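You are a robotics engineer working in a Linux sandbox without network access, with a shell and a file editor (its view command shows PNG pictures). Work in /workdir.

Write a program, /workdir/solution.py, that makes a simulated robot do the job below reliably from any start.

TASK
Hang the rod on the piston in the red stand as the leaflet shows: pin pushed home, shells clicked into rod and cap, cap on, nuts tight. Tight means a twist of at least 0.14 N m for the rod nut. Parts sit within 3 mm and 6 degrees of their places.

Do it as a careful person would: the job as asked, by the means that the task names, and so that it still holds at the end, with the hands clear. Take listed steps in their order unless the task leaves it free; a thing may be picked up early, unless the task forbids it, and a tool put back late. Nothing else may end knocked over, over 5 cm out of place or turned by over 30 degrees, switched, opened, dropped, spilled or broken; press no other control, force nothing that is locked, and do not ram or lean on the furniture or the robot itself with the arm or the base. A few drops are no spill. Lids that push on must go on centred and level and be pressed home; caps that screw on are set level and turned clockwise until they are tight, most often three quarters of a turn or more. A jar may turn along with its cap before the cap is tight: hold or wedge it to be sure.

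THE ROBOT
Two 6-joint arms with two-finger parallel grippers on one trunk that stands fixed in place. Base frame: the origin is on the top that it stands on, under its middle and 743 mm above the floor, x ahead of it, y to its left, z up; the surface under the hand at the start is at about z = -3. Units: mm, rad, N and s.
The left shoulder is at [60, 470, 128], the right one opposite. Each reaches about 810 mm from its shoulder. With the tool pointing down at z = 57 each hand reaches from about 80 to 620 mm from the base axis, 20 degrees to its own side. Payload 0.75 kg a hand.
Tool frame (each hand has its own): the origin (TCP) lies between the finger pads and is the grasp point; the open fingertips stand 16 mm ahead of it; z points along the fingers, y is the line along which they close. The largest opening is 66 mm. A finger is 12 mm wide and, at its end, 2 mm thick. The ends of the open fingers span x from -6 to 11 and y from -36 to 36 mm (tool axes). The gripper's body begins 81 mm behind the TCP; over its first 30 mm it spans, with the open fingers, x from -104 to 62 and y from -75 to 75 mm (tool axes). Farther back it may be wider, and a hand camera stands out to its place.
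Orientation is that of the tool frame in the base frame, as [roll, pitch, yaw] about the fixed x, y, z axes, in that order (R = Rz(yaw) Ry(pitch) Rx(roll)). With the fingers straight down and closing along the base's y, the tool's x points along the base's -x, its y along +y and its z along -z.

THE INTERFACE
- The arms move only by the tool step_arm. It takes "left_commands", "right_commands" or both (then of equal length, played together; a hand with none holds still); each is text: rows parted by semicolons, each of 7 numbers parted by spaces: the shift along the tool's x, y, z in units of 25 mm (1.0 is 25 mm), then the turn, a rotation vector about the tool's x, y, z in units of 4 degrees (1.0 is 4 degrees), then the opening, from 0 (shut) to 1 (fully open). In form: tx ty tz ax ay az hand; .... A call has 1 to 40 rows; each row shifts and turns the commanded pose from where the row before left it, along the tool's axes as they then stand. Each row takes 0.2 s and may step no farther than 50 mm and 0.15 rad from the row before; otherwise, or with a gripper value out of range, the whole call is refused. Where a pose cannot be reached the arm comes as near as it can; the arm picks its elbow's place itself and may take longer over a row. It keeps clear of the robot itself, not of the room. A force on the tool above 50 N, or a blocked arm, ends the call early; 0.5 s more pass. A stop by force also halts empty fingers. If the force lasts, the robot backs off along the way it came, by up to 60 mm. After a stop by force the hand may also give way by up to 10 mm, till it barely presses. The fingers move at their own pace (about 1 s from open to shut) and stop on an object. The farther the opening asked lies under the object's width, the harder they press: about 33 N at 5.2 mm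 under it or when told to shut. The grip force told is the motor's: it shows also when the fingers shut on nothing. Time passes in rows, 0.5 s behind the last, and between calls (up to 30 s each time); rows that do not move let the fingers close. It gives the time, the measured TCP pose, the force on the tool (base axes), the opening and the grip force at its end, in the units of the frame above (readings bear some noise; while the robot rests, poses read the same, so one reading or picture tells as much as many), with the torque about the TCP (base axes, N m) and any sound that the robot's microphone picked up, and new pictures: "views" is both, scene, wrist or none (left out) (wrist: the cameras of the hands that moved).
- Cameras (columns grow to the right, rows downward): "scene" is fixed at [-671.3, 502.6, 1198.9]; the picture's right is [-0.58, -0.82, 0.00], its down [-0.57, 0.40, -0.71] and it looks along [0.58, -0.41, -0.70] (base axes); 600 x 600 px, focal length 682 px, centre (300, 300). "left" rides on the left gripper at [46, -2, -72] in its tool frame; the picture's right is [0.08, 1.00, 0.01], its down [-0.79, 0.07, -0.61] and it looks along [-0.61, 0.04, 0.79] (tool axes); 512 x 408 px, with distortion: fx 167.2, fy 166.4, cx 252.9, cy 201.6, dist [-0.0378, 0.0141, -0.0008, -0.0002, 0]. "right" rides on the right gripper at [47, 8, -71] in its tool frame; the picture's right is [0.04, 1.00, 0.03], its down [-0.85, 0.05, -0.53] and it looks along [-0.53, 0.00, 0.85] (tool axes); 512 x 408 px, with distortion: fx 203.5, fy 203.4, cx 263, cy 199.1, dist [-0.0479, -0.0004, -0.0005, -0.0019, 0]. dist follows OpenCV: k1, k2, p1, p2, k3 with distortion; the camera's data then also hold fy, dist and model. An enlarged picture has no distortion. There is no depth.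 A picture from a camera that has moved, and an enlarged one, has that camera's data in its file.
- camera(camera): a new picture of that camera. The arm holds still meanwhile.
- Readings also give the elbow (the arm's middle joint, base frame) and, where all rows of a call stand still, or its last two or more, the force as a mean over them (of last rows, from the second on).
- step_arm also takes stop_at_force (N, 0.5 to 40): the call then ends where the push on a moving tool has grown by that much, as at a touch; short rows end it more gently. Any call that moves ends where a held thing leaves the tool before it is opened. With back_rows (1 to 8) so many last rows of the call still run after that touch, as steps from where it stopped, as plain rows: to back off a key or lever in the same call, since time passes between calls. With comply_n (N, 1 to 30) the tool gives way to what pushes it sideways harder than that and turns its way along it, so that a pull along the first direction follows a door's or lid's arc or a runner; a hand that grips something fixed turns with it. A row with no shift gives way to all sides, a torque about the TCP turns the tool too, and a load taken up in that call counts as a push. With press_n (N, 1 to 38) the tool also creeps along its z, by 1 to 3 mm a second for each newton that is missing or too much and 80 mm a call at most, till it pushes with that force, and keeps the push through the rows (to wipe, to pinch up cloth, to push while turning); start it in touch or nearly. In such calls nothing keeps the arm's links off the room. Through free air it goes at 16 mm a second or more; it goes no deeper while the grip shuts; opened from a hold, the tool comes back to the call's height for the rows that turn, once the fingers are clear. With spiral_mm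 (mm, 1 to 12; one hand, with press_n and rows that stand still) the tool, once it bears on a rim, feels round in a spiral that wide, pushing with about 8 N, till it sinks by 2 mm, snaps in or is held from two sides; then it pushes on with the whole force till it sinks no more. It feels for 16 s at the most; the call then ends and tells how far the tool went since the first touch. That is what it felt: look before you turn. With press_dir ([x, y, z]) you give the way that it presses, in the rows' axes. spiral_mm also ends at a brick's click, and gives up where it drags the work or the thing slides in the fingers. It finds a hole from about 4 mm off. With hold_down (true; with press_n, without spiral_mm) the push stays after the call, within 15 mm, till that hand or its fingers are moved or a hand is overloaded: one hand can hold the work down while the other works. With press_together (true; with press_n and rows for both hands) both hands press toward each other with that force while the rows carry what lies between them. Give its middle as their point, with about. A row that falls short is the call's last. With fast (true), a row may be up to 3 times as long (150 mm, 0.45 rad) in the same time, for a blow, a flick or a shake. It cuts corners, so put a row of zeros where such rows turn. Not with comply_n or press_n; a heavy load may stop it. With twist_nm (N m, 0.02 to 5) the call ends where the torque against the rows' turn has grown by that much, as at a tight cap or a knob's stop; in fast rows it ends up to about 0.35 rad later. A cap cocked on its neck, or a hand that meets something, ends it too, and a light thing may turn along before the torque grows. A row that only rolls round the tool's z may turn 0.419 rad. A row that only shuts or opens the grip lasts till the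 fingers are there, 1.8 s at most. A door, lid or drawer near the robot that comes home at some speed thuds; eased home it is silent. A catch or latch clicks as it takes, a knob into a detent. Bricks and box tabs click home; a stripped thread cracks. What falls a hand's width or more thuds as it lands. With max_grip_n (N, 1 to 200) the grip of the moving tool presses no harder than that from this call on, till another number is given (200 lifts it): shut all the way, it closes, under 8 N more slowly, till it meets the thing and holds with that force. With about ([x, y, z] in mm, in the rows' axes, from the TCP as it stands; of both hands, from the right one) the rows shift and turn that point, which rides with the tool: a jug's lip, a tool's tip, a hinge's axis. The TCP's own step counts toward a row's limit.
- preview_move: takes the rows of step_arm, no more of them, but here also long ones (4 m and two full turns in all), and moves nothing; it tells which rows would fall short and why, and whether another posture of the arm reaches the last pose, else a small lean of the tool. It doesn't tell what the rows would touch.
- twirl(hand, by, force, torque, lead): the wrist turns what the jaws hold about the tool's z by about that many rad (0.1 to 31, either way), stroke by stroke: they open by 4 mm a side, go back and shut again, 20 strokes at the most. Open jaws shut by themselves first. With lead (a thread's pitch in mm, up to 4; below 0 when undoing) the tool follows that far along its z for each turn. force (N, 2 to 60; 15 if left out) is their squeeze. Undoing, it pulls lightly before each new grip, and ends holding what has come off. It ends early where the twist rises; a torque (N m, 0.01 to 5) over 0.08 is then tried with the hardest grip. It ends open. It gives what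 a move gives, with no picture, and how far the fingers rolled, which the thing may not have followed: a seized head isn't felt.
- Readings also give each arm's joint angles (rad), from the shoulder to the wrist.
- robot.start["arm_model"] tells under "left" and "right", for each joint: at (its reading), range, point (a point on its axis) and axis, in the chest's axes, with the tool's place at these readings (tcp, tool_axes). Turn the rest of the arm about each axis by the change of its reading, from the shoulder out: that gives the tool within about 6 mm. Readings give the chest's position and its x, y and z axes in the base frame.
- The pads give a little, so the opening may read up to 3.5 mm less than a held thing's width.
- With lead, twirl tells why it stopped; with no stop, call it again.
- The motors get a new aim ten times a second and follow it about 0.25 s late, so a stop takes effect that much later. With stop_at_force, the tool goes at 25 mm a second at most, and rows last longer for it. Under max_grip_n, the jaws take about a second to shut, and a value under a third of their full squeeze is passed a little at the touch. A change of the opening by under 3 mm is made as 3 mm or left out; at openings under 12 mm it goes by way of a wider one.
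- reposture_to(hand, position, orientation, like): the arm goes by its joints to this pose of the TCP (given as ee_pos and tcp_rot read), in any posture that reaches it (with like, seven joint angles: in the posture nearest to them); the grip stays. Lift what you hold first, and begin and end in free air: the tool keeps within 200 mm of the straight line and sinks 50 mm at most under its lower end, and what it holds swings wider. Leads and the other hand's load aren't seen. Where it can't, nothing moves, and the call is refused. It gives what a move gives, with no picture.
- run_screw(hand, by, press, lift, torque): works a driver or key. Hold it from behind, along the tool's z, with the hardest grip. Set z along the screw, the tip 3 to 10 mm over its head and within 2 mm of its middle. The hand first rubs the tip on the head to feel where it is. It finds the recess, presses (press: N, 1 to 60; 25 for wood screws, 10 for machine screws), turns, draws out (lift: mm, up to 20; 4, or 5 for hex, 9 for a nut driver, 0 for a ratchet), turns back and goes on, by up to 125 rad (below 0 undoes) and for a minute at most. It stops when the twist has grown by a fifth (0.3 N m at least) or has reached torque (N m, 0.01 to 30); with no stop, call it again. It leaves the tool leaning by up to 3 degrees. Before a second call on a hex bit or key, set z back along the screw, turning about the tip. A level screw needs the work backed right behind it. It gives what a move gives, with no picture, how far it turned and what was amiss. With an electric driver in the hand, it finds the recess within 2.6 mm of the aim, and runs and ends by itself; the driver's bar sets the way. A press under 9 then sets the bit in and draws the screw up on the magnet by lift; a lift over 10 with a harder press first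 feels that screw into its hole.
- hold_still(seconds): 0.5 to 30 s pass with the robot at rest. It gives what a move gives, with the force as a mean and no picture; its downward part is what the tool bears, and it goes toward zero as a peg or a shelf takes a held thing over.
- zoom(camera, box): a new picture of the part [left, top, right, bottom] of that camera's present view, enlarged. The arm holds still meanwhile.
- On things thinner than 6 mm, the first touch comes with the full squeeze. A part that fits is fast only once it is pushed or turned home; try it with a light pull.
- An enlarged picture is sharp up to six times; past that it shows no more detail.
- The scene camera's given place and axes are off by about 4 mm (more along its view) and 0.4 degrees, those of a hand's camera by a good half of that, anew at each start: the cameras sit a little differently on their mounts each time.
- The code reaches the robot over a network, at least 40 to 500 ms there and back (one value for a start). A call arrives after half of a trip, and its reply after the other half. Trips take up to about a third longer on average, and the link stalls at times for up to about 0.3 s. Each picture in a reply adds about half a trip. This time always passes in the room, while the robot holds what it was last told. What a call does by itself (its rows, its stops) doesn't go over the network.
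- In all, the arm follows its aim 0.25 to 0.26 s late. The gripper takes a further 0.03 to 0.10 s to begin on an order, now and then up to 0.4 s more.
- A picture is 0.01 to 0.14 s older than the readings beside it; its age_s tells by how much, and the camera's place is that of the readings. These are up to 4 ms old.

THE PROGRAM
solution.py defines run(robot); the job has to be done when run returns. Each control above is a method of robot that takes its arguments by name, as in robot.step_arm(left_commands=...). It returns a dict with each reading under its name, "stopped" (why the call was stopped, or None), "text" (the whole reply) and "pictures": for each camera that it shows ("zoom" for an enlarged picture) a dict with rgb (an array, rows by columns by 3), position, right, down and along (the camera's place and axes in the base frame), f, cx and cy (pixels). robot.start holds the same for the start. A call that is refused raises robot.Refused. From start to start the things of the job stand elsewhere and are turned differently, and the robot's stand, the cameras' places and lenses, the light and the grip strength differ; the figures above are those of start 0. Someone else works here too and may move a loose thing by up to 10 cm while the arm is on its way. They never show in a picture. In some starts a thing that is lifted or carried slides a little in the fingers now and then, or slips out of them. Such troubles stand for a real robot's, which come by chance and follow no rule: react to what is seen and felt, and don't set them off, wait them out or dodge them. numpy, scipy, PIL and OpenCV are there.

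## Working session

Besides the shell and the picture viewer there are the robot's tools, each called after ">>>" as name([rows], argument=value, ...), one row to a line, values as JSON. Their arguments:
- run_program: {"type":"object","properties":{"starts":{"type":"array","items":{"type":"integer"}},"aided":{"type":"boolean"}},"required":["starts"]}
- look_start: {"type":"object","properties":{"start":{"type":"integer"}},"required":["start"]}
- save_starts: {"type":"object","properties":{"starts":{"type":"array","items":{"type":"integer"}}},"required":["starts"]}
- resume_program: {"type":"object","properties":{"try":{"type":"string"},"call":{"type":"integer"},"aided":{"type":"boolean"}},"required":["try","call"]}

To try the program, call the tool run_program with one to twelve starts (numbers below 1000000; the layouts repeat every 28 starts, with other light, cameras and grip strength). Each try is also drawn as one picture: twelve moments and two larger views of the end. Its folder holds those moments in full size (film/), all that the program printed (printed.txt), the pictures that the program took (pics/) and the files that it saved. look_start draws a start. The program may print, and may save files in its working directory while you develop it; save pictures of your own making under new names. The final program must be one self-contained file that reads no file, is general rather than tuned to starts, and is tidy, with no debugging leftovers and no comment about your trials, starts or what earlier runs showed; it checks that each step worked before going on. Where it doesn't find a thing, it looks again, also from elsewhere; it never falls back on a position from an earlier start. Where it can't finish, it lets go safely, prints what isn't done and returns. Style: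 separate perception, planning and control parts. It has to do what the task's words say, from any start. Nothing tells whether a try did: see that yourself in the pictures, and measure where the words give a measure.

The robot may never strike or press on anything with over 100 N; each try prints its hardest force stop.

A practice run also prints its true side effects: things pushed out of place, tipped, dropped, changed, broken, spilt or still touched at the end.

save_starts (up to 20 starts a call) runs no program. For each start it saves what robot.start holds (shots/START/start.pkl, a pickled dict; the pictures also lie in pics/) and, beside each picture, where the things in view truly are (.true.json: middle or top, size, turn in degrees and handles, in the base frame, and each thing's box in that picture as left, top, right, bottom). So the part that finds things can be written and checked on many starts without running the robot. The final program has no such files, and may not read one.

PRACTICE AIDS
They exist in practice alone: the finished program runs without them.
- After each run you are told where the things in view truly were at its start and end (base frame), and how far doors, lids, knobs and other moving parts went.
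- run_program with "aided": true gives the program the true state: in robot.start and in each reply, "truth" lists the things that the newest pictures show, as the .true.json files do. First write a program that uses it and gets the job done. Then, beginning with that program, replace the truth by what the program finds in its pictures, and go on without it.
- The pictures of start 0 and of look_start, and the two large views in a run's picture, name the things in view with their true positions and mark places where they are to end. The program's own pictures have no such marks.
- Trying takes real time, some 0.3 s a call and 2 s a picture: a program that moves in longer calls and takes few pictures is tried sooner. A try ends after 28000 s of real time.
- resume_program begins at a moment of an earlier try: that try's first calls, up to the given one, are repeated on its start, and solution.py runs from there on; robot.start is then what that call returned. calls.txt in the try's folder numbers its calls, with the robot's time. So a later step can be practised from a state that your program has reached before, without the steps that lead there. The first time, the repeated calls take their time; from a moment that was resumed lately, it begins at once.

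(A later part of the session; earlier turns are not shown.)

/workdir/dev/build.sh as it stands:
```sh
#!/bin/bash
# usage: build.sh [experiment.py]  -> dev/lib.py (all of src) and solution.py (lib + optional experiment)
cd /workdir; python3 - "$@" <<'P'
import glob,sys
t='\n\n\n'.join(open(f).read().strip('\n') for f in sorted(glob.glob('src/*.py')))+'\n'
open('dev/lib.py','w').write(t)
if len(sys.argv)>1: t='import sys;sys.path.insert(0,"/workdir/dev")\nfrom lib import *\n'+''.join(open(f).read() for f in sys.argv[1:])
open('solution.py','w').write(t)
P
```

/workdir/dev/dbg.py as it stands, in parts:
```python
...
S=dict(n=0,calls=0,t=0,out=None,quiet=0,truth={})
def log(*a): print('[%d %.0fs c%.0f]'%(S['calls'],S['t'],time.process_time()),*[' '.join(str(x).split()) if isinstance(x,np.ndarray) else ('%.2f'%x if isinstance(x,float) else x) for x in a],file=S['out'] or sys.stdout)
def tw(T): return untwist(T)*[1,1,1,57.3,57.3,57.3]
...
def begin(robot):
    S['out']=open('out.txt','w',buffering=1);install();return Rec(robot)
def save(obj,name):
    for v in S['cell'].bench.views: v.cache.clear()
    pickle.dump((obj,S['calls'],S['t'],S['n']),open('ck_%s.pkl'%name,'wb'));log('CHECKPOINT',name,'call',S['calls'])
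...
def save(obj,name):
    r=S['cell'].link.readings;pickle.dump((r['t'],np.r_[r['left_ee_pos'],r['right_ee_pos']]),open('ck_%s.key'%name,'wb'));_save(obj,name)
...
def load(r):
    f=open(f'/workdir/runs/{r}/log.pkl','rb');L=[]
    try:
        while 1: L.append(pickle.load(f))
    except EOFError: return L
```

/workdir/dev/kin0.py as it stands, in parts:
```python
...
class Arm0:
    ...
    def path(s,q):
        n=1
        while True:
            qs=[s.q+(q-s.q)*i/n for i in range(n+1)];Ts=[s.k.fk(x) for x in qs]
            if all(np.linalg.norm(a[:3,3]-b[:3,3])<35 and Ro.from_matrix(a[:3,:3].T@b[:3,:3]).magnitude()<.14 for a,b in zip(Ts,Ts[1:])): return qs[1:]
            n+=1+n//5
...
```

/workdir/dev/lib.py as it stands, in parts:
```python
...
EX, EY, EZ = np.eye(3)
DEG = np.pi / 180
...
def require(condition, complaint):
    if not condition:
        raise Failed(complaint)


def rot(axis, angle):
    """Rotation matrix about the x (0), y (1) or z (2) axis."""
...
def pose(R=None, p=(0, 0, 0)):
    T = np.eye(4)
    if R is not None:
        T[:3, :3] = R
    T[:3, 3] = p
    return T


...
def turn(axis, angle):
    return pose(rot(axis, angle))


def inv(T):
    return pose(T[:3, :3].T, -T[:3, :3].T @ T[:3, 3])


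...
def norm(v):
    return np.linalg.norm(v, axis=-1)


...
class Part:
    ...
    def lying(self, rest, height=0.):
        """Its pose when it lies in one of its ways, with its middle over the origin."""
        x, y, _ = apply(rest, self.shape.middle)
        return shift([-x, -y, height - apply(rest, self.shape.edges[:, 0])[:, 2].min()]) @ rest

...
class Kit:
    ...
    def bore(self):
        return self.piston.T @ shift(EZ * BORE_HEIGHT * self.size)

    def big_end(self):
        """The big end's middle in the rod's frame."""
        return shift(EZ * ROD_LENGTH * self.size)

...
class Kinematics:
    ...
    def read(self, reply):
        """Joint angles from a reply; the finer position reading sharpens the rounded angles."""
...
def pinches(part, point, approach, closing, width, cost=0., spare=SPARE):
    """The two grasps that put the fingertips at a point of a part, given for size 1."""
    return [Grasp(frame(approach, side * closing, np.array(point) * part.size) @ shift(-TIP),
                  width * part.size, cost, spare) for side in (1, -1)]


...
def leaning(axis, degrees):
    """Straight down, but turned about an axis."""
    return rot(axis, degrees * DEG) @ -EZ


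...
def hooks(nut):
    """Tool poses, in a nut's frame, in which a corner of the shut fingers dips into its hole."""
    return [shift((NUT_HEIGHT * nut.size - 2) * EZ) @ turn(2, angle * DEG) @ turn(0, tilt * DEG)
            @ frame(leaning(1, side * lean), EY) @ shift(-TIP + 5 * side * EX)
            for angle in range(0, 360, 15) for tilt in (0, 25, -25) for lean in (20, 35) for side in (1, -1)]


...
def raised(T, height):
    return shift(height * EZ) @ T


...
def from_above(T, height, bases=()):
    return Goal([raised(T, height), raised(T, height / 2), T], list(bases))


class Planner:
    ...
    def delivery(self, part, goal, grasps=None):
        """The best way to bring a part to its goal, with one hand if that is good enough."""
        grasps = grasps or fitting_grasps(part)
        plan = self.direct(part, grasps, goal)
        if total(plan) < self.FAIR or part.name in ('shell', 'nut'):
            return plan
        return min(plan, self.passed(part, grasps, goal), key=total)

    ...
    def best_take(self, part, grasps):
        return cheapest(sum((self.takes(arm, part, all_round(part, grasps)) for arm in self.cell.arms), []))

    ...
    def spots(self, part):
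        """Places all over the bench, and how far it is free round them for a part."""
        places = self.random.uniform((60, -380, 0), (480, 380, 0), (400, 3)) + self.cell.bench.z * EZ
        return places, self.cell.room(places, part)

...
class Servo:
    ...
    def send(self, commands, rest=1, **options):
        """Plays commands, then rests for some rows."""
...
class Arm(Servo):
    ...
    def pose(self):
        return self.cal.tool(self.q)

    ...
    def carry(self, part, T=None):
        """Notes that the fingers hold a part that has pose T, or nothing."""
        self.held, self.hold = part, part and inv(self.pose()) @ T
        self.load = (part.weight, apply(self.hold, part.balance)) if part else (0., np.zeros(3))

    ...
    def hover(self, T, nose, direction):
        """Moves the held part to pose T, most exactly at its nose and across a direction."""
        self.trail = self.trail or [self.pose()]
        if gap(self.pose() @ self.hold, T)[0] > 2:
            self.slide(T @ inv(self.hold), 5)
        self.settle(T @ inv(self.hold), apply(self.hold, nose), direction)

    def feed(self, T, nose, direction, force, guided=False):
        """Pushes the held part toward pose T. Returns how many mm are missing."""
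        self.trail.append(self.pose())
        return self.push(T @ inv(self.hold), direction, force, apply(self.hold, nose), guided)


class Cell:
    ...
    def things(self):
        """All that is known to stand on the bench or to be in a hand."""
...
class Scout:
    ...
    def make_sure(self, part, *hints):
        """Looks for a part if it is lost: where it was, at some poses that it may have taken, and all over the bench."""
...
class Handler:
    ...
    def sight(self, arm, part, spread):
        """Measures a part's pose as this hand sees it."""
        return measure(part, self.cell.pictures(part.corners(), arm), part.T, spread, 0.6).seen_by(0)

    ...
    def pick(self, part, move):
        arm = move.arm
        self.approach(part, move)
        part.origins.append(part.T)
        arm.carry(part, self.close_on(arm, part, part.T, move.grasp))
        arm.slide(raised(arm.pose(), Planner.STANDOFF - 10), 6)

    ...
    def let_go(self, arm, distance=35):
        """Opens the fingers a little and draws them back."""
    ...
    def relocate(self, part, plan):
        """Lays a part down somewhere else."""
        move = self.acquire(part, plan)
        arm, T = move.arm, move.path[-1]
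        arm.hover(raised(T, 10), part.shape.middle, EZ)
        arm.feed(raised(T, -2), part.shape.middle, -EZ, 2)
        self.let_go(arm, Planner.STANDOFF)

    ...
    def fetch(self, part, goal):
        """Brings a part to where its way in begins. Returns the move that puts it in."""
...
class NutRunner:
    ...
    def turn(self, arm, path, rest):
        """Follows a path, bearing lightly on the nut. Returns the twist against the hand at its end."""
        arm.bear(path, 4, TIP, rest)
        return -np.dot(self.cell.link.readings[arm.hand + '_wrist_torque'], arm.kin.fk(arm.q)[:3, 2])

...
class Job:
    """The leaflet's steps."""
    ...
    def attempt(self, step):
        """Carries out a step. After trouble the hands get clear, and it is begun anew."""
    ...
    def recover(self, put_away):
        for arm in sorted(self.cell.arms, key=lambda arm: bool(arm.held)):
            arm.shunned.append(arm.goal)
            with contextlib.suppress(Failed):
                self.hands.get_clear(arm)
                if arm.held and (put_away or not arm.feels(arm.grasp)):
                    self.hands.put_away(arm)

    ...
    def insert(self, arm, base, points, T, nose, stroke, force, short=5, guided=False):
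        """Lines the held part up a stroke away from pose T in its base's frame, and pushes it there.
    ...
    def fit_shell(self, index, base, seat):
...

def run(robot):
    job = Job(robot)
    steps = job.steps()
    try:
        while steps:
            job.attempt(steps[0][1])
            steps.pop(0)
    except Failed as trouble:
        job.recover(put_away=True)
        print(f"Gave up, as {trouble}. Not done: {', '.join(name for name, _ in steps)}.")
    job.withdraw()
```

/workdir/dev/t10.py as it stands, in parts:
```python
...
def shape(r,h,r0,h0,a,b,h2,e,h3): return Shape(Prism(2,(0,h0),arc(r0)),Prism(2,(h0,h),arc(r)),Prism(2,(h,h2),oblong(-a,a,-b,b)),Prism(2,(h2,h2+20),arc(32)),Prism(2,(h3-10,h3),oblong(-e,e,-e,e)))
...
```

```bash
cd /workdir; python3 - <<'E'
h=open('dev/e11.py').read().split('def run')[0]
open('dev/e19.py','w').write(h+'''def run(robot):
    robot=begin(robot);hooks()
    j=Job(robot);c=S['cell']=j.cell;kit=j.kit;h=j.hands;cap=kit.cap
    j.attempt(c.calibrate);j.attempt(j.take_stock);c.bench.views=[];save(j,'1')
    rng=np.random.default_rng(int(abs(robot.start['left_ee_pos'][0])*10))
    if rng.random()<0.6: j.attempt(lambda:j.fit_shell(1,cap,np.eye(4)));log('SHELL IN')
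    old=lib.lifting_grasps;d=leaning(0,41)
    def wall(p): return sum((pinches(p,25.5*d-6*EX,rot(0,41*DEG)@rot(2,lean*DEG)@-EX,d,11.4,lean/40) for lean in (0,15)),[])
    def flat():
        j.scout.make_sure(cap)
        places,room=j.planner.spots(cap);P=sorted(places[room>60],key=lambda p:norm(p-[300,0,0]))[:25]
        plans=(j.planner.delivery(cap,from_above(pose(rot(2,rng.uniform(-3,3)),p)@cap.lying(cap.rests[1]),40),old(cap)[8:]) for p in P)
        h.relocate(cap,min(itertools.islice(filter(None,plans),5),key=total));log('FLAT')
    j.TRIES=3
    try: j.attempt(flat)
    except Failed: log('NO FLAT');j.recover(True)
    for name,G in (('lug',old(cap)[8:]),('wall0',wall(cap)[:2]),('wall15',wall(cap)[2:])):
        try:
            j.scout.make_sure(cap);m=j.planner.best_take(cap,G);require(m,'no take');a=m[0].arm;log('TEST',name)
            h.pick(cap,m[0]);T0=cap.origins[-1];a.send([],rest=10);c.things();T=h.sight(a,cap,np.repeat([2,0.08],3));log('HELD',name,tw(inv(cap.T)@T),'w',a.width)
            a.carry(cap,T);a.hover(raised(T0,10),cap.shape.middle,EZ);a.feed(raised(T0,-2),cap.shape.middle,-EZ,2);h.let_go(a,60)
        except Failed: j.recover(True)
    lib.lifting_grasps=lambda p:old(p)[:8]+wall(p) if p.name=='cap' else old(p)
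    goal=from_above(kit.bore()@kit.big_end()@turn(0,np.pi),45,[kit.piston])
    def bring():
        j.scout.make_sure(cap);m=h.fetch(cap,goal);c.things();T=h.sight(m.arm,cap,np.repeat([2,0.08],3));log('BROUGHT',tw(inv(cap.T)@T))
    try: j.attempt(bring)
    except Failed: log('GAVE UP')
    log('END')
''')
E
dev/build.sh dev/e19.py; python3 -c "
import sys;sys.path.insert(0,'dev')
from lib import *
print(leaning(0,41), rot(0,41*DEG)@rot(2,15*DEG)@-EX)"
```

```text
[ 0.          0.65605903 -0.75470958] [-0.96592583 -0.19533321 -0.16980057]
```

>>> run_program(starts=[289,224,245,272,283,291], aided=true)

```text
start 289: the program ran to its end; ended at 676 s after 356 calls; force stops 0; side effects: none; picture: runs/064_start289/film.png
truly, at the start (base frame, mm): studded rod middle [119.0, 185.0, 8.0], turned -176.0 degrees; wrist pin middle [148.0, 306.0, 19.0], turned -93.0 degrees; rod cap middle [277.0, 133.0, 12.0], turned -156.0 degrees; bearing shell middle [113.0, 88.0, 8.0], turned -170.0 degrees; bearing shell middle [223.0, -85.0, 6.0], turned 10.0 degrees; rod nut middle [274.0, -172.0, 3.0], turned -53.0 degrees; rod nut middle [40.0, -234.0, 3.0], turned 138.0 degrees; leaflet middle [486.0, 165.0, 119.0], turned -86.0 degrees; bare piston middle [140.0, -14.0, 37.0], turned 177.0 degrees
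truly, at the end (base frame, mm): studded rod middle [119.0, 185.0, 8.0], turned -176.0 degrees; wrist pin middle [148.0, 306.0, 19.0], turned -93.0 degrees; rod cap middle [289.0, 27.0, 7.0], turned -38.0 degrees; bearing shell middle [286.0, 30.0, 7.0], turned 51.0 degrees; bearing shell middle [223.0, -85.0, 6.0], turned 10.0 degrees; rod nut middle [274.0, -172.0, 3.0], turned -53.0 degrees; rod nut middle [40.0, -234.0, 3.0], turned 138.0 degrees; bare piston middle [140.0, -14.0, 37.0], turned 177.0 degrees; leaflet middle [486.0, 165.0, 119.0], turned -86.0 degrees

start 224: the program ran to its end; ended at 666 s after 343 calls; force stops 0; side effects: wj rod cap is still touched; picture: runs/064_start224/film.png
truly, at the start (base frame, mm): studded rod middle [190.0, 132.0, 7.0], turned 131.0 degrees; wrist pin middle [155.0, 298.0, 18.0], turned -90.0 degrees; rod cap middle [-4.0, -275.0, 12.0], turned -58.0 degrees; bearing shell middle [296.0, -198.0, 8.0], turned -27.0 degrees; bearing shell middle [288.0, -338.0, 8.0], turned 75.0 degrees; rod nut middle [154.0, -131.0, 3.0], turned 136.0 degrees; rod nut middle [46.0, -130.0, 3.0], turned 110.0 degrees; leaflet middle [465.0, 301.0, 127.0], turned -75.0 degrees; bare piston middle [162.0, -22.0, 35.0], turned 180.0 degrees; lead chart middle [766.0, 273.0, 126.0], turned 90.0 degrees
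truly, at the end (base frame, mm): studded rod middle [190.0, 132.0, 7.0], turned 131.0 degrees; wrist pin middle [155.0, 298.0, 18.0], turned -90.0 degrees; rod cap middle [162.0, -22.0, 220.0], turned 179.0 degrees; bearing shell middle [296.0, -198.0, 8.0], turned -27.0 degrees; bearing shell middle [288.0, -338.0, 8.0], turned 75.0 degrees; rod nut middle [154.0, -131.0, 3.0], turned 136.0 degrees; rod nut middle [46.0, -130.0, 3.0], turned 110.0 degrees; bare piston middle [162.0, -22.0, 35.0], turned 180.0 degrees; leaflet middle [465.0, 301.0, 127.0], turned -75.0 degrees

start 245: the program ran to its end; ended at 943 s after 489 calls; force stops 0; side effects: none; picture: runs/064_start245/film.png
truly, at the start (base frame, mm): studded rod middle [29.0, 153.0, 2.0], turned -160.0 degrees; wrist pin middle [97.0, 254.0, 13.0], turned -85.0 degrees; rod cap middle [234.0, -127.0, 7.0], turned -156.0 degrees; bearing shell middle [92.0, -162.0, 1.0], turned -69.0 degrees; bearing shell middle [190.0, -329.0, 3.0], turned 158.0 degrees; rod nut middle [203.0, -443.0, -2.0], turned -146.0 degrees; rod nut middle [405.0, -236.0, -2.0], turned 54.0 degrees; leaflet middle [423.0, 158.0, 120.0], turned -79.0 degrees; bare piston middle [133.0, -64.0, 29.0], turned -175.0 degrees; lead chart middle [708.0, 285.0, 120.0], turned 95.0 degrees
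truly, at the end (base frame, mm): studded rod middle [29.0, 153.0, 2.0], turned -160.0 degrees; wrist pin middle [97.0, 254.0, 13.0], turned -85.0 degrees; rod cap middle [266.0, 54.0, 2.0], turned 56.0 degrees; bearing shell middle [264.0, 51.0, 2.0], turned -34.0 degrees; bearing shell middle [190.0, -329.0, 3.0], turned 158.0 degrees; rod nut middle [203.0, -443.0, -2.0], turned -146.0 degrees; bare piston middle [133.0, -64.0, 29.0], turned -175.0 degrees; leaflet middle [423.0, 158.0, 120.0], turned -79.0 degrees

start 272: the program ran to its end; ended at 745 s after 320 calls; force stops 0; side effects: none; picture: runs/064_start272/film.png
truly, at the start (base frame, mm): studded rod middle [141.0, 180.0, 5.0], turned 146.0 degrees; wrist pin middle [103.0, 323.0, 17.0], turned -89.0 degrees; rod cap middle [271.0, -38.0, 10.0], turned -94.0 degrees; bearing shell middle [80.0, -75.0, 19.0], turned 129.0 degrees; bearing shell middle [237.0, -260.0, 6.0], turned 61.0 degrees; rod nut middle [151.0, -280.0, 0.0], turned 31.0 degrees; rod nut middle [133.0, -352.0, 0.0], turned -103.0 degrees; leaflet middle [395.0, 332.0, 134.0], turned -92.0 degrees; lead chart middle [714.0, 316.0, 137.0], turned 91.0 degrees
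truly, at the end (base frame, mm): studded rod middle [141.0, 180.0, 5.0], turned 146.0 degrees; wrist pin middle [103.0, 323.0, 17.0], turned -89.0 degrees; rod cap middle [255.0, 23.0, 5.0], turned 174.0 degrees; bearing shell middle [80.0, -75.0, 19.0], turned 129.0 degrees; bearing shell middle [237.0, -260.0, 6.0], turned 61.0 degrees; rod nut middle [151.0, -280.0, 0.0], turned 31.0 degrees; rod nut middle [133.0, -352.0, 0.0], turned -103.0 degrees; bare piston middle [120.0, 3.0, 36.0], turned -179.0 degrees; leaflet middle [395.0, 332.0, 134.0], turned -92.0 degrees

start 283: the program ran to its end; ended at 557 s after 272 calls; force stops 0; side effects: wj rod cap is still touched; picture: runs/064_start283/film.png
truly, at the start (base frame, mm): studded rod middle [194.0, 216.0, 3.0], turned 156.0 degrees; wrist pin middle [200.0, 351.0, 14.0], turned -96.0 degrees; rod cap middle [306.0, 60.0, 8.0], turned -49.0 degrees; bearing shell middle [130.0, -106.0, 3.0], turned -64.0 degrees; bearing shell middle [64.0, -335.0, 3.0], turned -61.0 degrees; rod nut middle [249.0, -233.0, -2.0], turned 5.0 degrees; rod nut middle [199.0, -255.0, -2.0], turned -21.0 degrees; bare piston middle [178.0, 32.0, 31.0], turned 174.0 degrees; leaflet middle [513.0, 347.0, 117.0], turned -90.0 degrees
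truly, at the end (base frame, mm): studded rod middle [194.0, 216.0, 3.0], turned 156.0 degrees; wrist pin middle [200.0, 351.0, 14.0], turned -96.0 degrees; rod cap middle [178.0, 31.0, 220.0], turned 174.0 degrees; bearing shell middle [130.0, -106.0, 3.0], turned -64.0 degrees; bearing shell middle [64.0, -335.0, 3.0], turned -61.0 degrees; rod nut middle [249.0, -233.0, -2.0], turned 5.0 degrees; rod nut middle [199.0, -255.0, -2.0], turned -21.0 degrees; bare piston middle [178.0, 32.0, 31.0], turned 174.0 degrees; leaflet middle [513.0, 347.0, 117.0], turned -90.0 degrees

start 291: the program ran to its end; ended at 652 s after 319 calls; force stops 0; side effects: none; picture: runs/064_start291/film.png
truly, at the start (base frame, mm): studded rod middle [240.0, 90.0, 1.0], turned 163.0 degrees; wrist pin middle [165.0, 239.0, 12.0], turned -96.0 degrees; rod cap middle [297.0, -228.0, 5.0], turned 110.0 degrees; bearing shell middle [212.0, -510.0, 1.0], turned 133.0 degrees; bearing shell middle [113.0, -222.0, 1.0], turned 103.0 degrees; rod nut middle [289.0, -69.0, -4.0], turned 47.0 degrees; rod nut middle [54.0, -172.0, -4.0], turned 138.0 degrees; leaflet middle [471.0, 225.0, 118.0], turned -98.0 degrees; cross screwdriver middle [350.0, 863.0, 5.0], turned 84.0 degrees; scrap tray middle [490.0, 859.0, 8.0], turned -96.0 degrees
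truly, at the end (base frame, mm): studded rod middle [240.0, 90.0, 1.0], turned 163.0 degrees; wrist pin middle [165.0, 239.0, 12.0], turned -96.0 degrees; rod cap middle [276.0, 178.0, 1.0], turned 109.0 degrees; bearing shell middle [212.0, -510.0, 1.0], turned 133.0 degrees; bearing shell middle [113.0, -222.0, 1.0], turned 103.0 degrees; rod nut middle [289.0, -69.0, -4.0], turned 47.0 degrees; rod nut middle [54.0, -172.0, -4.0], turned 138.0 degrees; leaflet middle [471.0, 225.0, 118.0], turned -98.0 degrees; bare piston middle [142.0, -80.0, 28.0], turned 174.0 degrees
```

```bash
cd /workdir; cp dev/solution_062.py solution.py; for s in 289 224 245 272 283 291; do echo == $s; grep -E "SHELL IN|FLAT|TEST|HELD|BROUGHT|GAVE|ERROR|grip cap|REFOUND|RELOC" runs/064_start$s/out.txt | sed -e 's/; the commanded pose is now the measured one//' -e 's/check:.*follow:[0-9]* <//' | cut -c1-170; done
```

```text
== 289
[128 285s c118] SHELL IN
[140 308s c127] grip cap left dw 0.25
[158 334s c128] grip cap right dw 0.41
[177 368s c128] RELOCATED cap [289.84 27.08 8.72]
[177 368s c128] FLAT
[177 368s c128] TEST lug
[188 379s c129] grip cap right dw 0.41
[192 385s c129] HELD lug [ 0.34 -0.35 -0.14 0.31 0.3 0.32] w 25.10
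[213 412s c129] TEST wall0
[229 447s c131] grip cap left dw -0.32
[233 453s c131] HELD wall0 [ 0.1 1.59 -0.93 -8.21 0.21 0.96] w 11.60
[252 479s c131] TEST wall15
[267 501s c133] ERROR Failed('the fingers did not close well on the cap') require:33 < close_on:2438 < pick:2457 < run:43
[288 540s c136] ERROR Failed('the fingers did not close well on the cap') require:33 < close_on:2438 < pick:2457 < acquire:2503 < fetch:2557 < bring:49 < attempt:2722
[308 572s c140] ERROR Failed('the fingers did not close well on the cap') require:33 < close_on:2438 < pick:2457 < acquire:2503 < fetch:2557 < bring:49 < attempt:2722
[336 613s c167] REFOUND cap [292.68 25.35 8.78] [-1. 0.01 -0.01]
[351 667s c170] ERROR Failed('the fingers did not close well on the cap') require:33 < close_on:2438 < pick:2457 < acquire:2503 < fetch:2557 < bring:49 < attempt:2722
[356 676s c170] GAVE UP
== 224
[82 211s c121] grip cap right dw 0.15
[103 241s c122] grip cap left dw 0.22
[130 283s c122] RELOCATED cap [320.44 3.16 8.1 ]
[130 283s c122] FLAT
[130 283s c122] TEST lug
[143 305s c123] grip cap right dw 0.22
[147 310s c123] HELD lug [ 0.02 0.42 -0.14 -0.27 -0.15 -0.32] w 23.20
[159 329s c123] TEST wall0
[175 357s c124] grip cap left dw -2.00
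[179 362s c124] HELD wall0 [ 0.13 -1.06 0.81 10.54 -0.41 0.01] w 9.10
[193 383s c125] TEST wall15
[208 401s c125] ERROR Failed('the fingers did not close well on the cap') require:33 < close_on:2438 < pick:2457 < run:43
[235 437s c153] REFOUND cap [317.02 7.1 7.98] [ 1. 0. -0.]
[250 487s c156] ERROR Failed('the fingers did not close well on the cap') require:33 < close_on:2438 < pick:2457 < acquire:2503 < fetch:2557 < bring:49 < attempt:2722
[273 520s c159] ERROR Failed('the fingers did not close well on the cap') require:33 < close_on:2438 < pick:2457 < acquire:2503 < fetch:2557 < bring:49 < attempt:2722
[300 563s c187] REFOUND cap [315.47 13.29 7.64] [ 1. 0. -0.]
[316 615s c190] grip cap left dw -1.80
[334 643s c191] grip cap right dw -0.35
[343 665s c192] BROUGHT [ 0.25 2.71 1.25 -0.37 0.44 -0.25]
== 245
[87 241s c124] REFOUND shell [ 88.8 -161.6 1.6] [-1. 0. -0.]
[117 297s c136] RELOCATED shell [ 412.07 -114.48 1.45]
[148 352s c141] RELOCATED shell [265.77 11.14 3.71]
[217 442s c147] SHELL IN
[229 470s c157] grip cap right dw 0.11
[250 496s c158] grip cap left dw 0.18
[270 529s c158] RELOCATED cap [257.92 54.17 2.52]
[270 529s c158] FLAT
[270 529s c158] TEST lug
[284 543s c160] grip cap left dw 0.18
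[288 548s c160] HELD lug [-0.13 0.11 -0.13 -0.29 0.35 0.73] w 22.40
[303 568s c160] TEST wall0
[317 587s c161] grip cap left dw 0.47
[321 592s c162] HELD wall0 [ 0.04 0.19 -0.1 -10.55 0.66 0.24] w 11.20
[337 613s c162] TEST wall15
[355 644s c163] ERROR Failed('the fingers did not close well on the cap') require:33 < close_on:2438 < pick:2457 < run:43
[381 688s c191] REFOUND cap [259.03 52.46 1.9 ] [-1. -0.02 0.01]
[396 739s c193] ERROR Failed('the fingers did not close well on the cap') require:33 < close_on:2438 < pick:2457 < acquire:2503 < fetch:2557 < bring:49 < attempt:2722
[424 781s c221] REFOUND cap [261.81 50.72 2.17] [-1. -0.01 0.01]
[439 832s c224] ERROR Failed('the fingers did not close well on the cap') require:33 < close_on:2438 < pick:2457 < acquire:2503 < fetch:2557 < bring:49 < attempt:2722
[467 872s c253] REFOUND cap [265.33 52.45 2.74] [-1. -0.01 -0. ]
[484 935s c256] ERROR Failed('the fingers did not close well on the cap') require:33 < close_on:2438 < pick:2457 < acquire:2503 < fetch:2557 < bring:49 < attempt:2722
[489 943s c256] GAVE UP
== 272
[80 233s c122] grip cap right dw 0.17
[97 261s c123] grip cap left dw 0.13
[120 301s c123] RELOCATED cap [262.66 20.51 4.44]
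[120 301s c123] FLAT
[120 301s c123] TEST lug
[133 327s c124] grip cap right dw 0.13
[137 332s c124] HELD lug [ 0.03 -0.06 0.12 0.06 -0.08 -0.07] w 25.70
[157 364s c124] TEST wall0
[173 396s c125] grip cap left dw -2.25
[177 401s c125] HELD wall0 [ 0.11 -0.7 1.44 9.57 -0.75 -0.14] w 10.00
[190 424s c126] TEST wall15
[205 449s c127] ERROR Failed('the fingers did not close well on the cap') require:33 < close_on:2438 < pick:2457 < run:43
[233 502s c156] REFOUND cap [260.17 19.79 4.62] [ 1. -0. -0.01]
[249 571s c160] ERROR Failed('the fingers did not close well on the cap') require:33 < close_on:2438 < pick:2457 < acquire:2503 < fetch:2557 < bring:49 < attempt:2722
[270 619s c163] ERROR Failed('the fingers did not close well on the cap') require:33 < close_on:2438 < pick:2457 < acquire:2503 < fetch:2557 < bring:49 < attempt:2722
[298 669s c192] REFOUND cap [256.35 18.88 4.65] [ 1. -0. -0.01]
[313 731s c195] ERROR Failed('the fingers did not close well on the cap') require:33 < close_on:2438 < pick:2457 < acquire:2503 < fetch:2557 < bring:49 < attempt:2722
[320 745s c195] GAVE UP
== 283
[82 228s c119] grip cap left dw 0.33
[100 253s c120] grip cap right dw 0.18
[127 294s c120] RELOCATED cap [345. -4.57 4.15]
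[127 294s c120] FLAT
[127 294s c120] TEST lug
[139 304s c121] grip cap right dw 0.18
[143 310s c121] HELD lug [ 0.02 0.17 0.09 0.18 0.16 -0.27] w 24.20
[155 328s c121] TEST wall0
[168 355s c122] grip cap left dw -2.20
[172 360s c122] HELD wall0 [ 0.13 -0.23 2.18 -9.04 0.09 -0.07] w 9.40
[186 380s c123] TEST wall15
[201 399s c123] ERROR Failed('the fingers did not close well on the cap') require:33 < close_on:2438 < pick:2457 < run:43
[232 479s c153] REFOUND cap [341.19 -0.57 3.45] [-1. 0. -0.]
[247 514s c156] grip cap left dw -2.00
[265 546s c157] grip cap right dw -0.28
[272 556s c158] BROUGHT [-0.08 -0.01 0.22 0.1 -0.14 0.05]
== 291
[78 205s c112] grip cap right dw 0.13
[97 229s c113] grip cap left dw 0.32
[116 260s c114] RELOCATED cap [257.12 185.22 1.72]
[116 260s c114] FLAT
[116 260s c114] TEST lug
[129 272s c114] grip cap left dw 0.32
[133 278s c114] HELD lug [-0.35 -0.36 -0.19 0.63 -0.28 0.05] w 23.20
[153 302s c115] TEST wall0
[164 318s c115] ERROR Failed('the fingers did not close well on the cap') require:33 < close_on:2438 < pick:2457 < run:43
[169 326s c115] TEST wall15
[184 351s c116] ERROR Failed('the fingers did not close well on the cap') require:33 < close_on:2438 < pick:2457 < run:43
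[212 405s c144] REFOUND cap [265.77 181.53 1.09] [ 1. 0. -0.]
[227 456s c146] ERROR Failed('the fingers did not close well on the cap') require:33 < close_on:2438 < pick:2457 < acquire:2503 < fetch:2557 < bring:49 < attempt:2722
[256 522s c177] REFOUND cap [271.35 179.74 0.95] [1. 0. 0.]
[273 555s c180] ERROR Failed('the fingers did not close well on the cap') require:33 < close_on:2438 < pick:2457 < acquire:2503 < fetch:2557 < bring:49 < attempt:2722
[300 595s c208] REFOUND cap [274.44 180.73 1. ] [ 1. 0. -0.]
[313 642s c211] grip cap left dw -0.25
[314 644s c211] ERROR Failed('the left arm stopped: stopped in row 6 (left hand): the held thing left the tool')  slide:1890 < pick:2458 < acquire:2503 < fetch:2557 < bri
[319 652s c211] GAVE UP
```

```bash
cd /workdir; dev/build.sh; python3 dev/lint.py; cp solution.py dev/solution_065.py; diff dev/solution_062.py solution.py; grep -nE "open\(|pickle|/workdir|truth|import " solution.py
```

```text
undefined side top
undefined x top
undefined z top
undefined y top
unused local tilt poses
unused local T residuals
unused local V residuals
unused local normals __init__
unused local points blocks
unused local eye blocks
unused local points holds
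unused local solids both_sides
unused local side finger_solid
unused local width finger_solid
unused local mean layer
unused local column best_views
unused local row best_views
unused local width finger_balls
unused local outer finger_balls
unused local lines finger_balls
unused local part pinches
unused local point pinches
unused local approach pinches
unused local closing pinches
unused local width pinches
unused local cost pinches
unused local spare pinches
unused local part all_round
unused local piston skirt_grasps
unused local width skirt_grasps
unused local fingers skirt_grasps
unused local nut hooks
unused local space stroke
unused local cost meeting
unused local onward drag
unused local force bear
unused local point bear
unused local bend line
unused local apart blocks
unused local width blockers
unused local points blockers
unused local middle pictures
unused local doubt find_fingertips
unused local part bodies
unused local fellow take_stock
unused local k pin_pushes
unused local flush level_shell
unused local T press_shell
once []
attrs {'jac', 'bases', 'neighbors', 'Refused', '_replace', 'simplices', 'equations'}
long []
839a840
>         self.light = [self.leaflet, self.tray, self.cradle, self.pin_rest]
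2331a2333,2350
>     def track(self, thing, views):
>         """Finds a light thing anew if some views show that a falling part has pushed it aside."""
>         def fit(T, doubt=2):
>             return Fit(thing.shape, views, T, lying_spread(T, doubt, 2 * doubt / thing.extent), 0.5)
> 
>         def likelihood(new):
>             return (new.score - gap(new.T, old.T)[0] / 2000) * np.sqrt(min(new.count, old.count))
> 
>         old = fit(thing.T)
>         if old.count > 200 and old.score < FAINT:
>             views = [*views, self.cell.picture(None)]
>             guesses = (shift([x, y, 0]) @ thing.T @ turn(2, swing / thing.extent)
>                        for x, y, swing in itertools.product(range(-80, 81, 40), repeat=3))
>             new = max((fit(fit(T, 20).T) for T in guesses), key=likelihood)
>             thing.found(new.T if merit(thing, new) > CLEAR else thing.T)
>             for view in views:
>                 view.blockers = [(shape, thing.T if shape is thing.shape else T) for shape, T in view.blockers]
> 
2366c2385
<         last, part.T, bodies, tested = part.T, None, self.bodies(part), []
---
>         last, part.T, tested = part.T, None, []
2368c2387,2390
<             search = Search(self.cell.bench, self.overlook(place))
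---
>             views = self.overlook(place)
>             for thing in (thing for thing in self.kit.light if thing.T is not None):
>                 self.track(thing, views)
>             search, bodies = Search(self.cell.bench, views), self.bodies(part)
9:import contextlib
10:import copy
11:import itertools
12:from collections import namedtuple
14:import cv2
15:import numpy as np
16:from scipy.optimize import least_squares
17:from scipy.spatial import ConvexHull
18:from scipy.spatial.distance import cdist
19:from scipy.spatial.transform import Rotation
```

>>> run_program(starts=[294,295,296,297,298,299,300,301,302,303,304])

```text
start 294: the program ran to its end; ended at 1522 s after 984 calls; force stops 0; side effects: none; picture: runs/065_start294/film.png
truly, at the start (base frame, mm): studded rod middle [150.0, 161.0, 11.0], turned 179.0 degrees; wrist pin middle [139.0, 270.0, 22.0], turned -88.0 degrees; rod cap middle [56.0, -158.0, 16.0], turned -83.0 degrees; bearing shell middle [163.0, -265.0, 11.0], turned 155.0 degrees; bearing shell middle [218.0, -482.0, 11.0], turned -45.0 degrees; rod nut middle [312.0, -261.0, 6.0], turned 30.0 degrees; rod nut middle [198.0, -338.0, 6.0], turned -166.0 degrees; leaflet middle [474.0, 289.0, 142.0], turned -89.0 degrees; bare piston middle [158.0, -49.0, 40.0], turned -178.0 degrees
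truly, at the end (base frame, mm): studded rod middle [157.0, -49.0, 117.0], turned 3.0 degrees; wrist pin middle [158.0, -50.0, 43.0], turned -87.0 degrees; rod cap middle [158.0, -49.0, 188.0], turned 2.0 degrees; bearing shell middle [157.0, -49.0, 160.0], turned -177.0 degrees; bearing shell middle [158.0, -49.0, 184.0], turned -177.0 degrees; rod nut middle [156.0, -17.0, 203.0], turned 14.0 degrees; rod nut middle [159.0, -80.0, 203.0], turned 136.0 degrees; leaflet middle [474.0, 289.0, 142.0], turned -89.0 degrees
Trouble: the right arm stopped: out of reach.

start 295: the program ran to its end; ended at 1703 s after 959 calls; force stops 0; side effects: none; picture: runs/065_start295/film.png
truly, at the start (base frame, mm): studded rod middle [182.0, 152.0, 10.0], turned -175.0 degrees; wrist pin middle [153.0, 292.0, 21.0], turned -92.0 degrees; rod cap middle [228.0, -123.0, 15.0], turned 83.0 degrees; bearing shell middle [295.0, -262.0, 10.0], turned -163.0 degrees; bearing shell middle [179.0, -242.0, 11.0], turned 131.0 degrees; rod nut middle [56.0, -311.0, 5.0], turned -26.0 degrees; rod nut middle [244.0, -60.0, 5.0], turned 42.0 degrees; bare piston middle [151.0, -28.0, 38.0], turned 178.0 degrees; leaflet middle [463.0, 177.0, 139.0], turned -83.0 degrees
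truly, at the end (base frame, mm): studded rod middle [151.0, -28.0, 113.0], turned -1.0 degrees; wrist pin middle [150.0, -28.0, 41.0], turned -91.0 degrees; rod cap middle [151.0, -28.0, 180.0], turned -1.0 degrees; bearing shell middle [151.0, -28.0, 177.0], turned 179.0 degrees; bearing shell middle [151.0, -28.0, 154.0], turned 178.0 degrees; rod nut middle [150.0, -59.0, 195.0], turned -144.0 degrees; rod nut middle [151.0, 2.0, 195.0], turned -89.0 degrees; leaflet middle [463.0, 177.0, 139.0], turned -83.0 degrees

start 296: the program ran to its end; ended at 2327 s after 1286 calls; force stops 1, the hardest at 50 N; side effects: none; picture: runs/065_start296/film.png
truly, at the start (base frame, mm): studded rod middle [76.0, 185.0, 11.0], turned -147.0 degrees; wrist pin middle [157.0, 312.0, 23.0], turned -91.0 degrees; rod cap middle [269.0, -75.0, 16.0], turned -162.0 degrees; bearing shell middle [274.0, 78.0, 11.0], turned 70.0 degrees; bearing shell middle [206.0, -446.0, 11.0], turned 100.0 degrees; rod nut middle [259.0, -256.0, 6.0], turned -34.0 degrees; rod nut middle [287.0, -330.0, 6.0], turned -142.0 degrees; leaflet middle [458.0, 255.0, 136.0], turned -102.0 degrees; lead chart middle [768.0, 285.0, 132.0], turned 89.0 degrees
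truly, at the end (base frame, mm): studded rod middle [164.0, -8.0, 120.0], turned -1.0 degrees; wrist pin middle [164.0, -9.0, 44.0], turned -91.0 degrees; rod cap middle [164.0, -7.0, 192.0], turned -1.0 degrees; bearing shell middle [164.0, -8.0, 164.0], turned 0.0 degrees; bearing shell middle [164.0, -7.0, 188.0], turned 179.0 degrees; rod nut middle [165.0, 25.0, 207.0], turned -73.0 degrees; rod nut middle [164.0, -40.0, 208.0], turned 109.0 degrees; leaflet middle [458.0, 255.0, 136.0], turned -102.0 degrees
Trouble: the right arm stopped: stopped in row 2 (right hand): the force on the tool passed its limit at 50 N (the readings are from after the stop); the commanded pose is now the measured one.
Trouble: the left arm stopped: out of reach.
Trouble: the nut does not go onto its stud.

start 297: the program ran to its end; ended at 1916 s after 996 calls; force stops 0; side effects: none; picture: runs/065_start297/film.png
truly, at the start (base frame, mm): studded rod middle [223.0, 173.0, 6.0], turned -143.0 degrees; wrist pin middle [127.0, 301.0, 17.0], turned -86.0 degrees; rod cap middle [49.0, -142.0, 11.0], turned -39.0 degrees; bearing shell middle [244.0, -94.0, 7.0], turned -10.0 degrees; bearing shell middle [311.0, -39.0, 7.0], turned 29.0 degrees; rod nut middle [304.0, -100.0, 1.0], turned 80.0 degrees; rod nut middle [334.0, -123.0, 1.0], turned -29.0 degrees; leaflet middle [433.0, 293.0, 128.0], turned -89.0 degrees; bare piston middle [157.0, -18.0, 33.0], turned -176.0 degrees
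truly, at the end (base frame, mm): studded rod middle [157.0, -18.0, 106.0], turned 4.0 degrees; wrist pin middle [156.0, -18.0, 36.0], turned -86.0 degrees; rod cap middle [157.0, -18.0, 173.0], turned 4.0 degrees; bearing shell middle [157.0, -18.0, 146.0], turned 5.0 degrees; bearing shell middle [157.0, -18.0, 169.0], turned -176.0 degrees; rod nut middle [159.0, -47.0, 187.0], turned -74.0 degrees; rod nut middle [154.0, 12.0, 187.0], turned -135.0 degrees; leaflet middle [433.0, 293.0, 128.0], turned -89.0 degrees
Trouble: the left arm stopped: out of reach.

start 298: the program ran to its end; ended at 2250 s after 1329 calls; force stops 0; side effects: none; picture: runs/065_start298/film.png
truly, at the start (base frame, mm): studded rod middle [87.0, 186.0, 7.0], turned -169.0 degrees; wrist pin middle [147.0, 339.0, 18.0], turned -87.0 degrees; rod cap middle [20.0, -214.0, 12.0], turned 168.0 degrees; bearing shell middle [323.0, -331.0, 7.0], turned -156.0 degrees; bearing shell middle [97.0, -315.0, 6.0], turned -14.0 degrees; rod nut middle [94.0, 30.0, 2.0], turned -71.0 degrees; rod nut middle [267.0, 4.0, 2.0], turned -137.0 degrees; bare piston middle [172.0, 20.0, 34.0], turned -177.0 degrees; leaflet middle [450.0, 310.0, 132.0], turned -75.0 degrees
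truly, at the end (base frame, mm): studded rod middle [173.0, 20.0, 107.0], turned -177.0 degrees; wrist pin middle [172.0, 19.0, 37.0], turned 93.0 degrees; rod cap middle [173.0, 20.0, 174.0], turned -177.0 degrees; bearing shell middle [173.0, 20.0, 170.0], turned -177.0 degrees; bearing shell middle [173.0, 20.0, 147.0], turned 4.0 degrees; rod nut middle [171.0, 49.0, 188.0], turned -95.0 degrees; rod nut middle [174.0, -10.0, 188.0], turned 76.0 degrees; leaflet middle [450.0, 310.0, 132.0], turned -75.0 degrees
Trouble: the shell is not where it should be.
Trouble: the right arm stopped: stopped in row 11 (right hand): the held thing left the tool; the commanded pose is now the measured one.
Trouble: the right arm stopped: stopped in row 6 (right hand): the held thing left the tool; the commanded pose is now the measured one.
Trouble: the nut does not go onto its stud.

start 299: the program ran to its end; ended at 2098 s after 1084 calls; force stops 0; side effects: none; picture: runs/065_start299/film.png
truly, at the start (base frame, mm): studded rod middle [166.0, 225.0, 2.0], turned 177.0 degrees; wrist pin middle [120.0, 292.0, 13.0], turned -86.0 degrees; rod cap middle [25.0, -118.0, 7.0], turned -85.0 degrees; bearing shell middle [300.0, -291.0, 3.0], turned -3.0 degrees; bearing shell middle [77.0, -298.0, 3.0], turned 46.0 degrees; rod nut middle [249.0, -304.0, -2.0], turned -106.0 degrees; rod nut middle [195.0, -390.0, -2.0], turned 144.0 degrees; leaflet middle [442.0, 297.0, 119.0], turned -75.0 degrees; lead chart middle [731.0, 316.0, 135.0], turned 94.0 degrees
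truly, at the end (base frame, mm): studded rod middle [153.0, -26.0, 103.0], turned 5.0 degrees; wrist pin middle [153.0, -27.0, 33.0], turned 95.0 degrees; rod cap middle [153.0, -26.0, 170.0], turned 5.0 degrees; bearing shell middle [153.0, -26.0, 143.0], turned 4.0 degrees; bearing shell middle [153.0, -26.0, 166.0], turned 5.0 degrees; rod nut middle [156.0, -56.0, 184.0], turned -107.0 degrees; rod nut middle [151.0, 4.0, 184.0], turned 0.0 degrees; leaflet middle [442.0, 297.0, 119.0], turned -75.0 degrees

start 300: the program ran to its end; ended at 2159 s after 1217 calls; force stops 0; side effects: none; picture: runs/065_start300/film.png
truly, at the start (base frame, mm): studded rod middle [141.0, 180.0, 5.0], turned 146.0 degrees; wrist pin middle [103.0, 323.0, 17.0], turned -89.0 degrees; rod cap middle [271.0, -38.0, 10.0], turned -94.0 degrees; bearing shell middle [80.0, -75.0, 19.0], turned 129.0 degrees; bearing shell middle [237.0, -260.0, 6.0], turned 61.0 degrees; rod nut middle [151.0, -280.0, 0.0], turned 31.0 degrees; rod nut middle [133.0, -352.0, 0.0], turned -103.0 degrees; leaflet middle [395.0, 332.0, 134.0], turned -92.0 degrees; lead chart middle [714.0, 316.0, 137.0], turned 91.0 degrees
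truly, at the end (base frame, mm): studded rod middle [119.0, 3.0, 116.0], turned 1.0 degrees; wrist pin middle [119.0, 3.0, 39.0], turned -89.0 degrees; rod cap middle [119.0, 3.0, 190.0], turned 1.0 degrees; bearing shell middle [119.0, 3.0, 186.0], turned 1.0 degrees; bearing shell middle [119.0, 3.0, 161.0], turned 2.0 degrees; rod nut middle [119.0, -30.0, 205.0], turned -175.0 degrees; rod nut middle [118.0, 36.0, 206.0], turned -119.0 degrees; leaflet middle [395.0, 332.0, 134.0], turned -92.0 degrees

start 301: the program ran to its end; ended at 1953 s after 1240 calls; force stops 0; side effects: none; picture: runs/065_start301/film.png
truly, at the start (base frame, mm): studded rod middle [29.0, 153.0, 2.0], turned -160.0 degrees; wrist pin middle [97.0, 254.0, 13.0], turned -85.0 degrees; rod cap middle [234.0, -127.0, 7.0], turned -156.0 degrees; bearing shell middle [92.0, -163.0, 1.0], turned -73.0 degrees; bearing shell middle [190.0, -329.0, 3.0], turned 158.0 degrees; rod nut middle [203.0, -443.0, -2.0], turned -146.0 degrees; rod nut middle [405.0, -236.0, -2.0], turned 54.0 degrees; leaflet middle [423.0, 158.0, 120.0], turned -79.0 degrees; lead chart middle [708.0, 285.0, 120.0], turned 95.0 degrees; bare piston middle [133.0, -64.0, 29.0], turned -175.0 degrees
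truly, at the end (base frame, mm): studded rod middle [134.0, -64.0, 99.0], turned 6.0 degrees; wrist pin middle [133.0, -64.0, 32.0], turned 96.0 degrees; rod cap middle [133.0, -64.0, 163.0], turned 6.0 degrees; bearing shell middle [133.0, -64.0, 159.0], turned -174.0 degrees; bearing shell middle [134.0, -64.0, 138.0], turned -174.0 degrees; rod nut middle [136.0, -93.0, 176.0], turned 5.0 degrees; rod nut middle [131.0, -36.0, 177.0], turned -100.0 degrees; leaflet middle [423.0, 158.0, 120.0], turned -79.0 degrees
Trouble: the pin does not go home.

start 302: the program ran to its end; ended at 1980 s after 1142 calls; force stops 0; side effects: none; picture: runs/065_start302/film.png
truly, at the start (base frame, mm): studded rod middle [317.0, 210.0, 3.0], turned -156.0 degrees; wrist pin middle [186.0, 313.0, 14.0], turned -93.0 degrees; rod cap middle [196.0, -194.0, 8.0], turned 157.0 degrees; bearing shell middle [409.0, 25.0, 3.0], turned 158.0 degrees; bearing shell middle [201.0, -306.0, 3.0], turned 167.0 degrees; rod nut middle [77.0, -354.0, -2.0], turned 138.0 degrees; rod nut middle [353.0, 29.0, -2.0], turned -143.0 degrees; bare piston middle [182.0, -7.0, 31.0], turned 177.0 degrees; leaflet middle [549.0, 293.0, 120.0], turned -91.0 degrees
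truly, at the end (base frame, mm): studded rod middle [183.0, -7.0, 107.0], turned -2.0 degrees; wrist pin middle [182.0, -8.0, 34.0], turned -92.0 degrees; rod cap middle [183.0, -7.0, 176.0], turned -2.0 degrees; bearing shell middle [183.0, -7.0, 149.0], turned 177.0 degrees; rod nut middle [181.0, -37.0, 191.0], turned 56.0 degrees; rod nut middle [184.0, 24.0, 190.0], turned 115.0 degrees; leaflet middle [549.0, 293.0, 120.0], turned -91.0 degrees

start 303: the program ran to its end; ended at 2138 s after 1201 calls; force stops 0; side effects: none; picture: runs/065_start303/film.png
truly, at the start (base frame, mm): studded rod middle [114.0, 175.0, 8.0], turned -140.0 degrees; wrist pin middle [142.0, 312.0, 19.0], turned -86.0 degrees; rod cap middle [284.0, 38.0, 12.0], turned 112.0 degrees; bearing shell middle [75.0, -114.0, 9.0], turned 75.0 degrees; bearing shell middle [72.0, -295.0, 9.0], turned 29.0 degrees; rod nut middle [1.0, -225.0, 4.0], turned 112.0 degrees; rod nut middle [169.0, -128.0, 4.0], turned 13.0 degrees; bare piston middle [173.0, -7.0, 35.0], turned -176.0 degrees; leaflet middle [440.0, 247.0, 130.0], turned -92.0 degrees
truly, at the end (base frame, mm): studded rod middle [174.0, -6.0, 106.0], turned 4.0 degrees; wrist pin middle [173.0, -7.0, 37.0], turned -87.0 degrees; rod cap middle [174.0, -6.0, 170.0], turned -177.0 degrees; bearing shell middle [174.0, -6.0, 166.0], turned 4.0 degrees; bearing shell middle [174.0, -6.0, 144.0], turned -176.0 degrees; rod nut middle [175.0, -34.0, 184.0], turned 30.0 degrees; rod nut middle [172.0, 23.0, 184.0], turned -17.0 degrees; leaflet middle [440.0, 247.0, 130.0], turned -92.0 degrees
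Trouble: the nut does not go onto its stud.
Trouble: the nut is not where it should be.

start 304: the program ran to its end; ended at 2402 s after 1210 calls; force stops 0; side effects: none; picture: runs/065_start304/film.png
truly, at the start (base frame, mm): studded rod middle [232.0, 186.0, 2.0], turned -179.0 degrees; wrist pin middle [197.0, 339.0, 13.0], turned -96.0 degrees; rod cap middle [328.0, -22.0, 7.0], turned 108.0 degrees; bearing shell middle [110.0, 117.0, 1.0], turned 128.0 degrees; bearing shell middle [162.0, -346.0, 3.0], turned -178.0 degrees; rod nut middle [132.0, -235.0, -3.0], turned 9.0 degrees; rod nut middle [323.0, -319.0, -3.0], turned 141.0 degrees; bare piston middle [175.0, 20.0, 30.0], turned 174.0 degrees; leaflet middle [546.0, 264.0, 114.0], turned -101.0 degrees
truly, at the end (base frame, mm): studded rod middle [176.0, 20.0, 105.0], turned -5.0 degrees; wrist pin middle [175.0, 20.0, 33.0], turned 85.0 degrees; rod cap middle [176.0, 21.0, 173.0], turned -5.0 degrees; bearing shell middle [176.0, 20.0, 146.0], turned -5.0 degrees; bearing shell middle [176.0, 20.0, 169.0], turned -5.0 degrees; rod nut middle [179.0, 51.0, 187.0], turned -6.0 degrees; rod nut middle [174.0, -10.0, 187.0], turned 173.0 degrees; leaflet middle [546.0, 264.0, 114.0], turned -101.0 degrees
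Trouble: the pin does not go home.
Trouble: the nut is not where it should be.
```

```bash
cd /workdir; python3 - <<'E'
import cv2,glob,json,numpy as np
ends={294:(158,-49,188),295:(151,-28,180),296:(164,-7,192),297:(157,-18,173),298:(173,20,174),299:(153,-26,170),300:(119,3,190),301:(133,-64,163),302:(183,-7,176),303:(174,-6,170),304:(176,21,173)}
def key(f): return int(f.split('/')[-1].split('_')[0])
print(json.load(open(sorted(glob.glob('runs/065_start302/pics/*zoom.json'),key=key)[-1])))
print(sorted(glob.glob('runs/065_start302/film/*')))
E
```

```text
{'position': [-220.7, 1262.8, 1295.7], 'right': [-0.9316, -0.3635, 0.0], 'down': [-0.2409, 0.6174, -0.7489], 'along': [0.2722, -0.6976, -0.6627], 'f': 4945.5, 'cx': -6.0, 'cy': 156.0, 'age_s': 0.03}
['runs/065_start302/film/00_0s.png', 'runs/065_start302/film/01_40s.png', 'runs/065_start302/film/02_109s.png', 'runs/065_start302/film/03_206s.png', 'runs/065_start302/film/04_325s.png', 'runs/065_start302/film/05_458s.png', 'runs/065_start302/film/06_712s.png', 'runs/065_start302/film/07_986s.png', 'runs/065_start302/film/08_1215s.png', 'runs/065_start302/film/09_1423s.png', 'runs/065_start302/film/10_1760s.png', 'runs/065_start302/film/11_1980s.png']
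```

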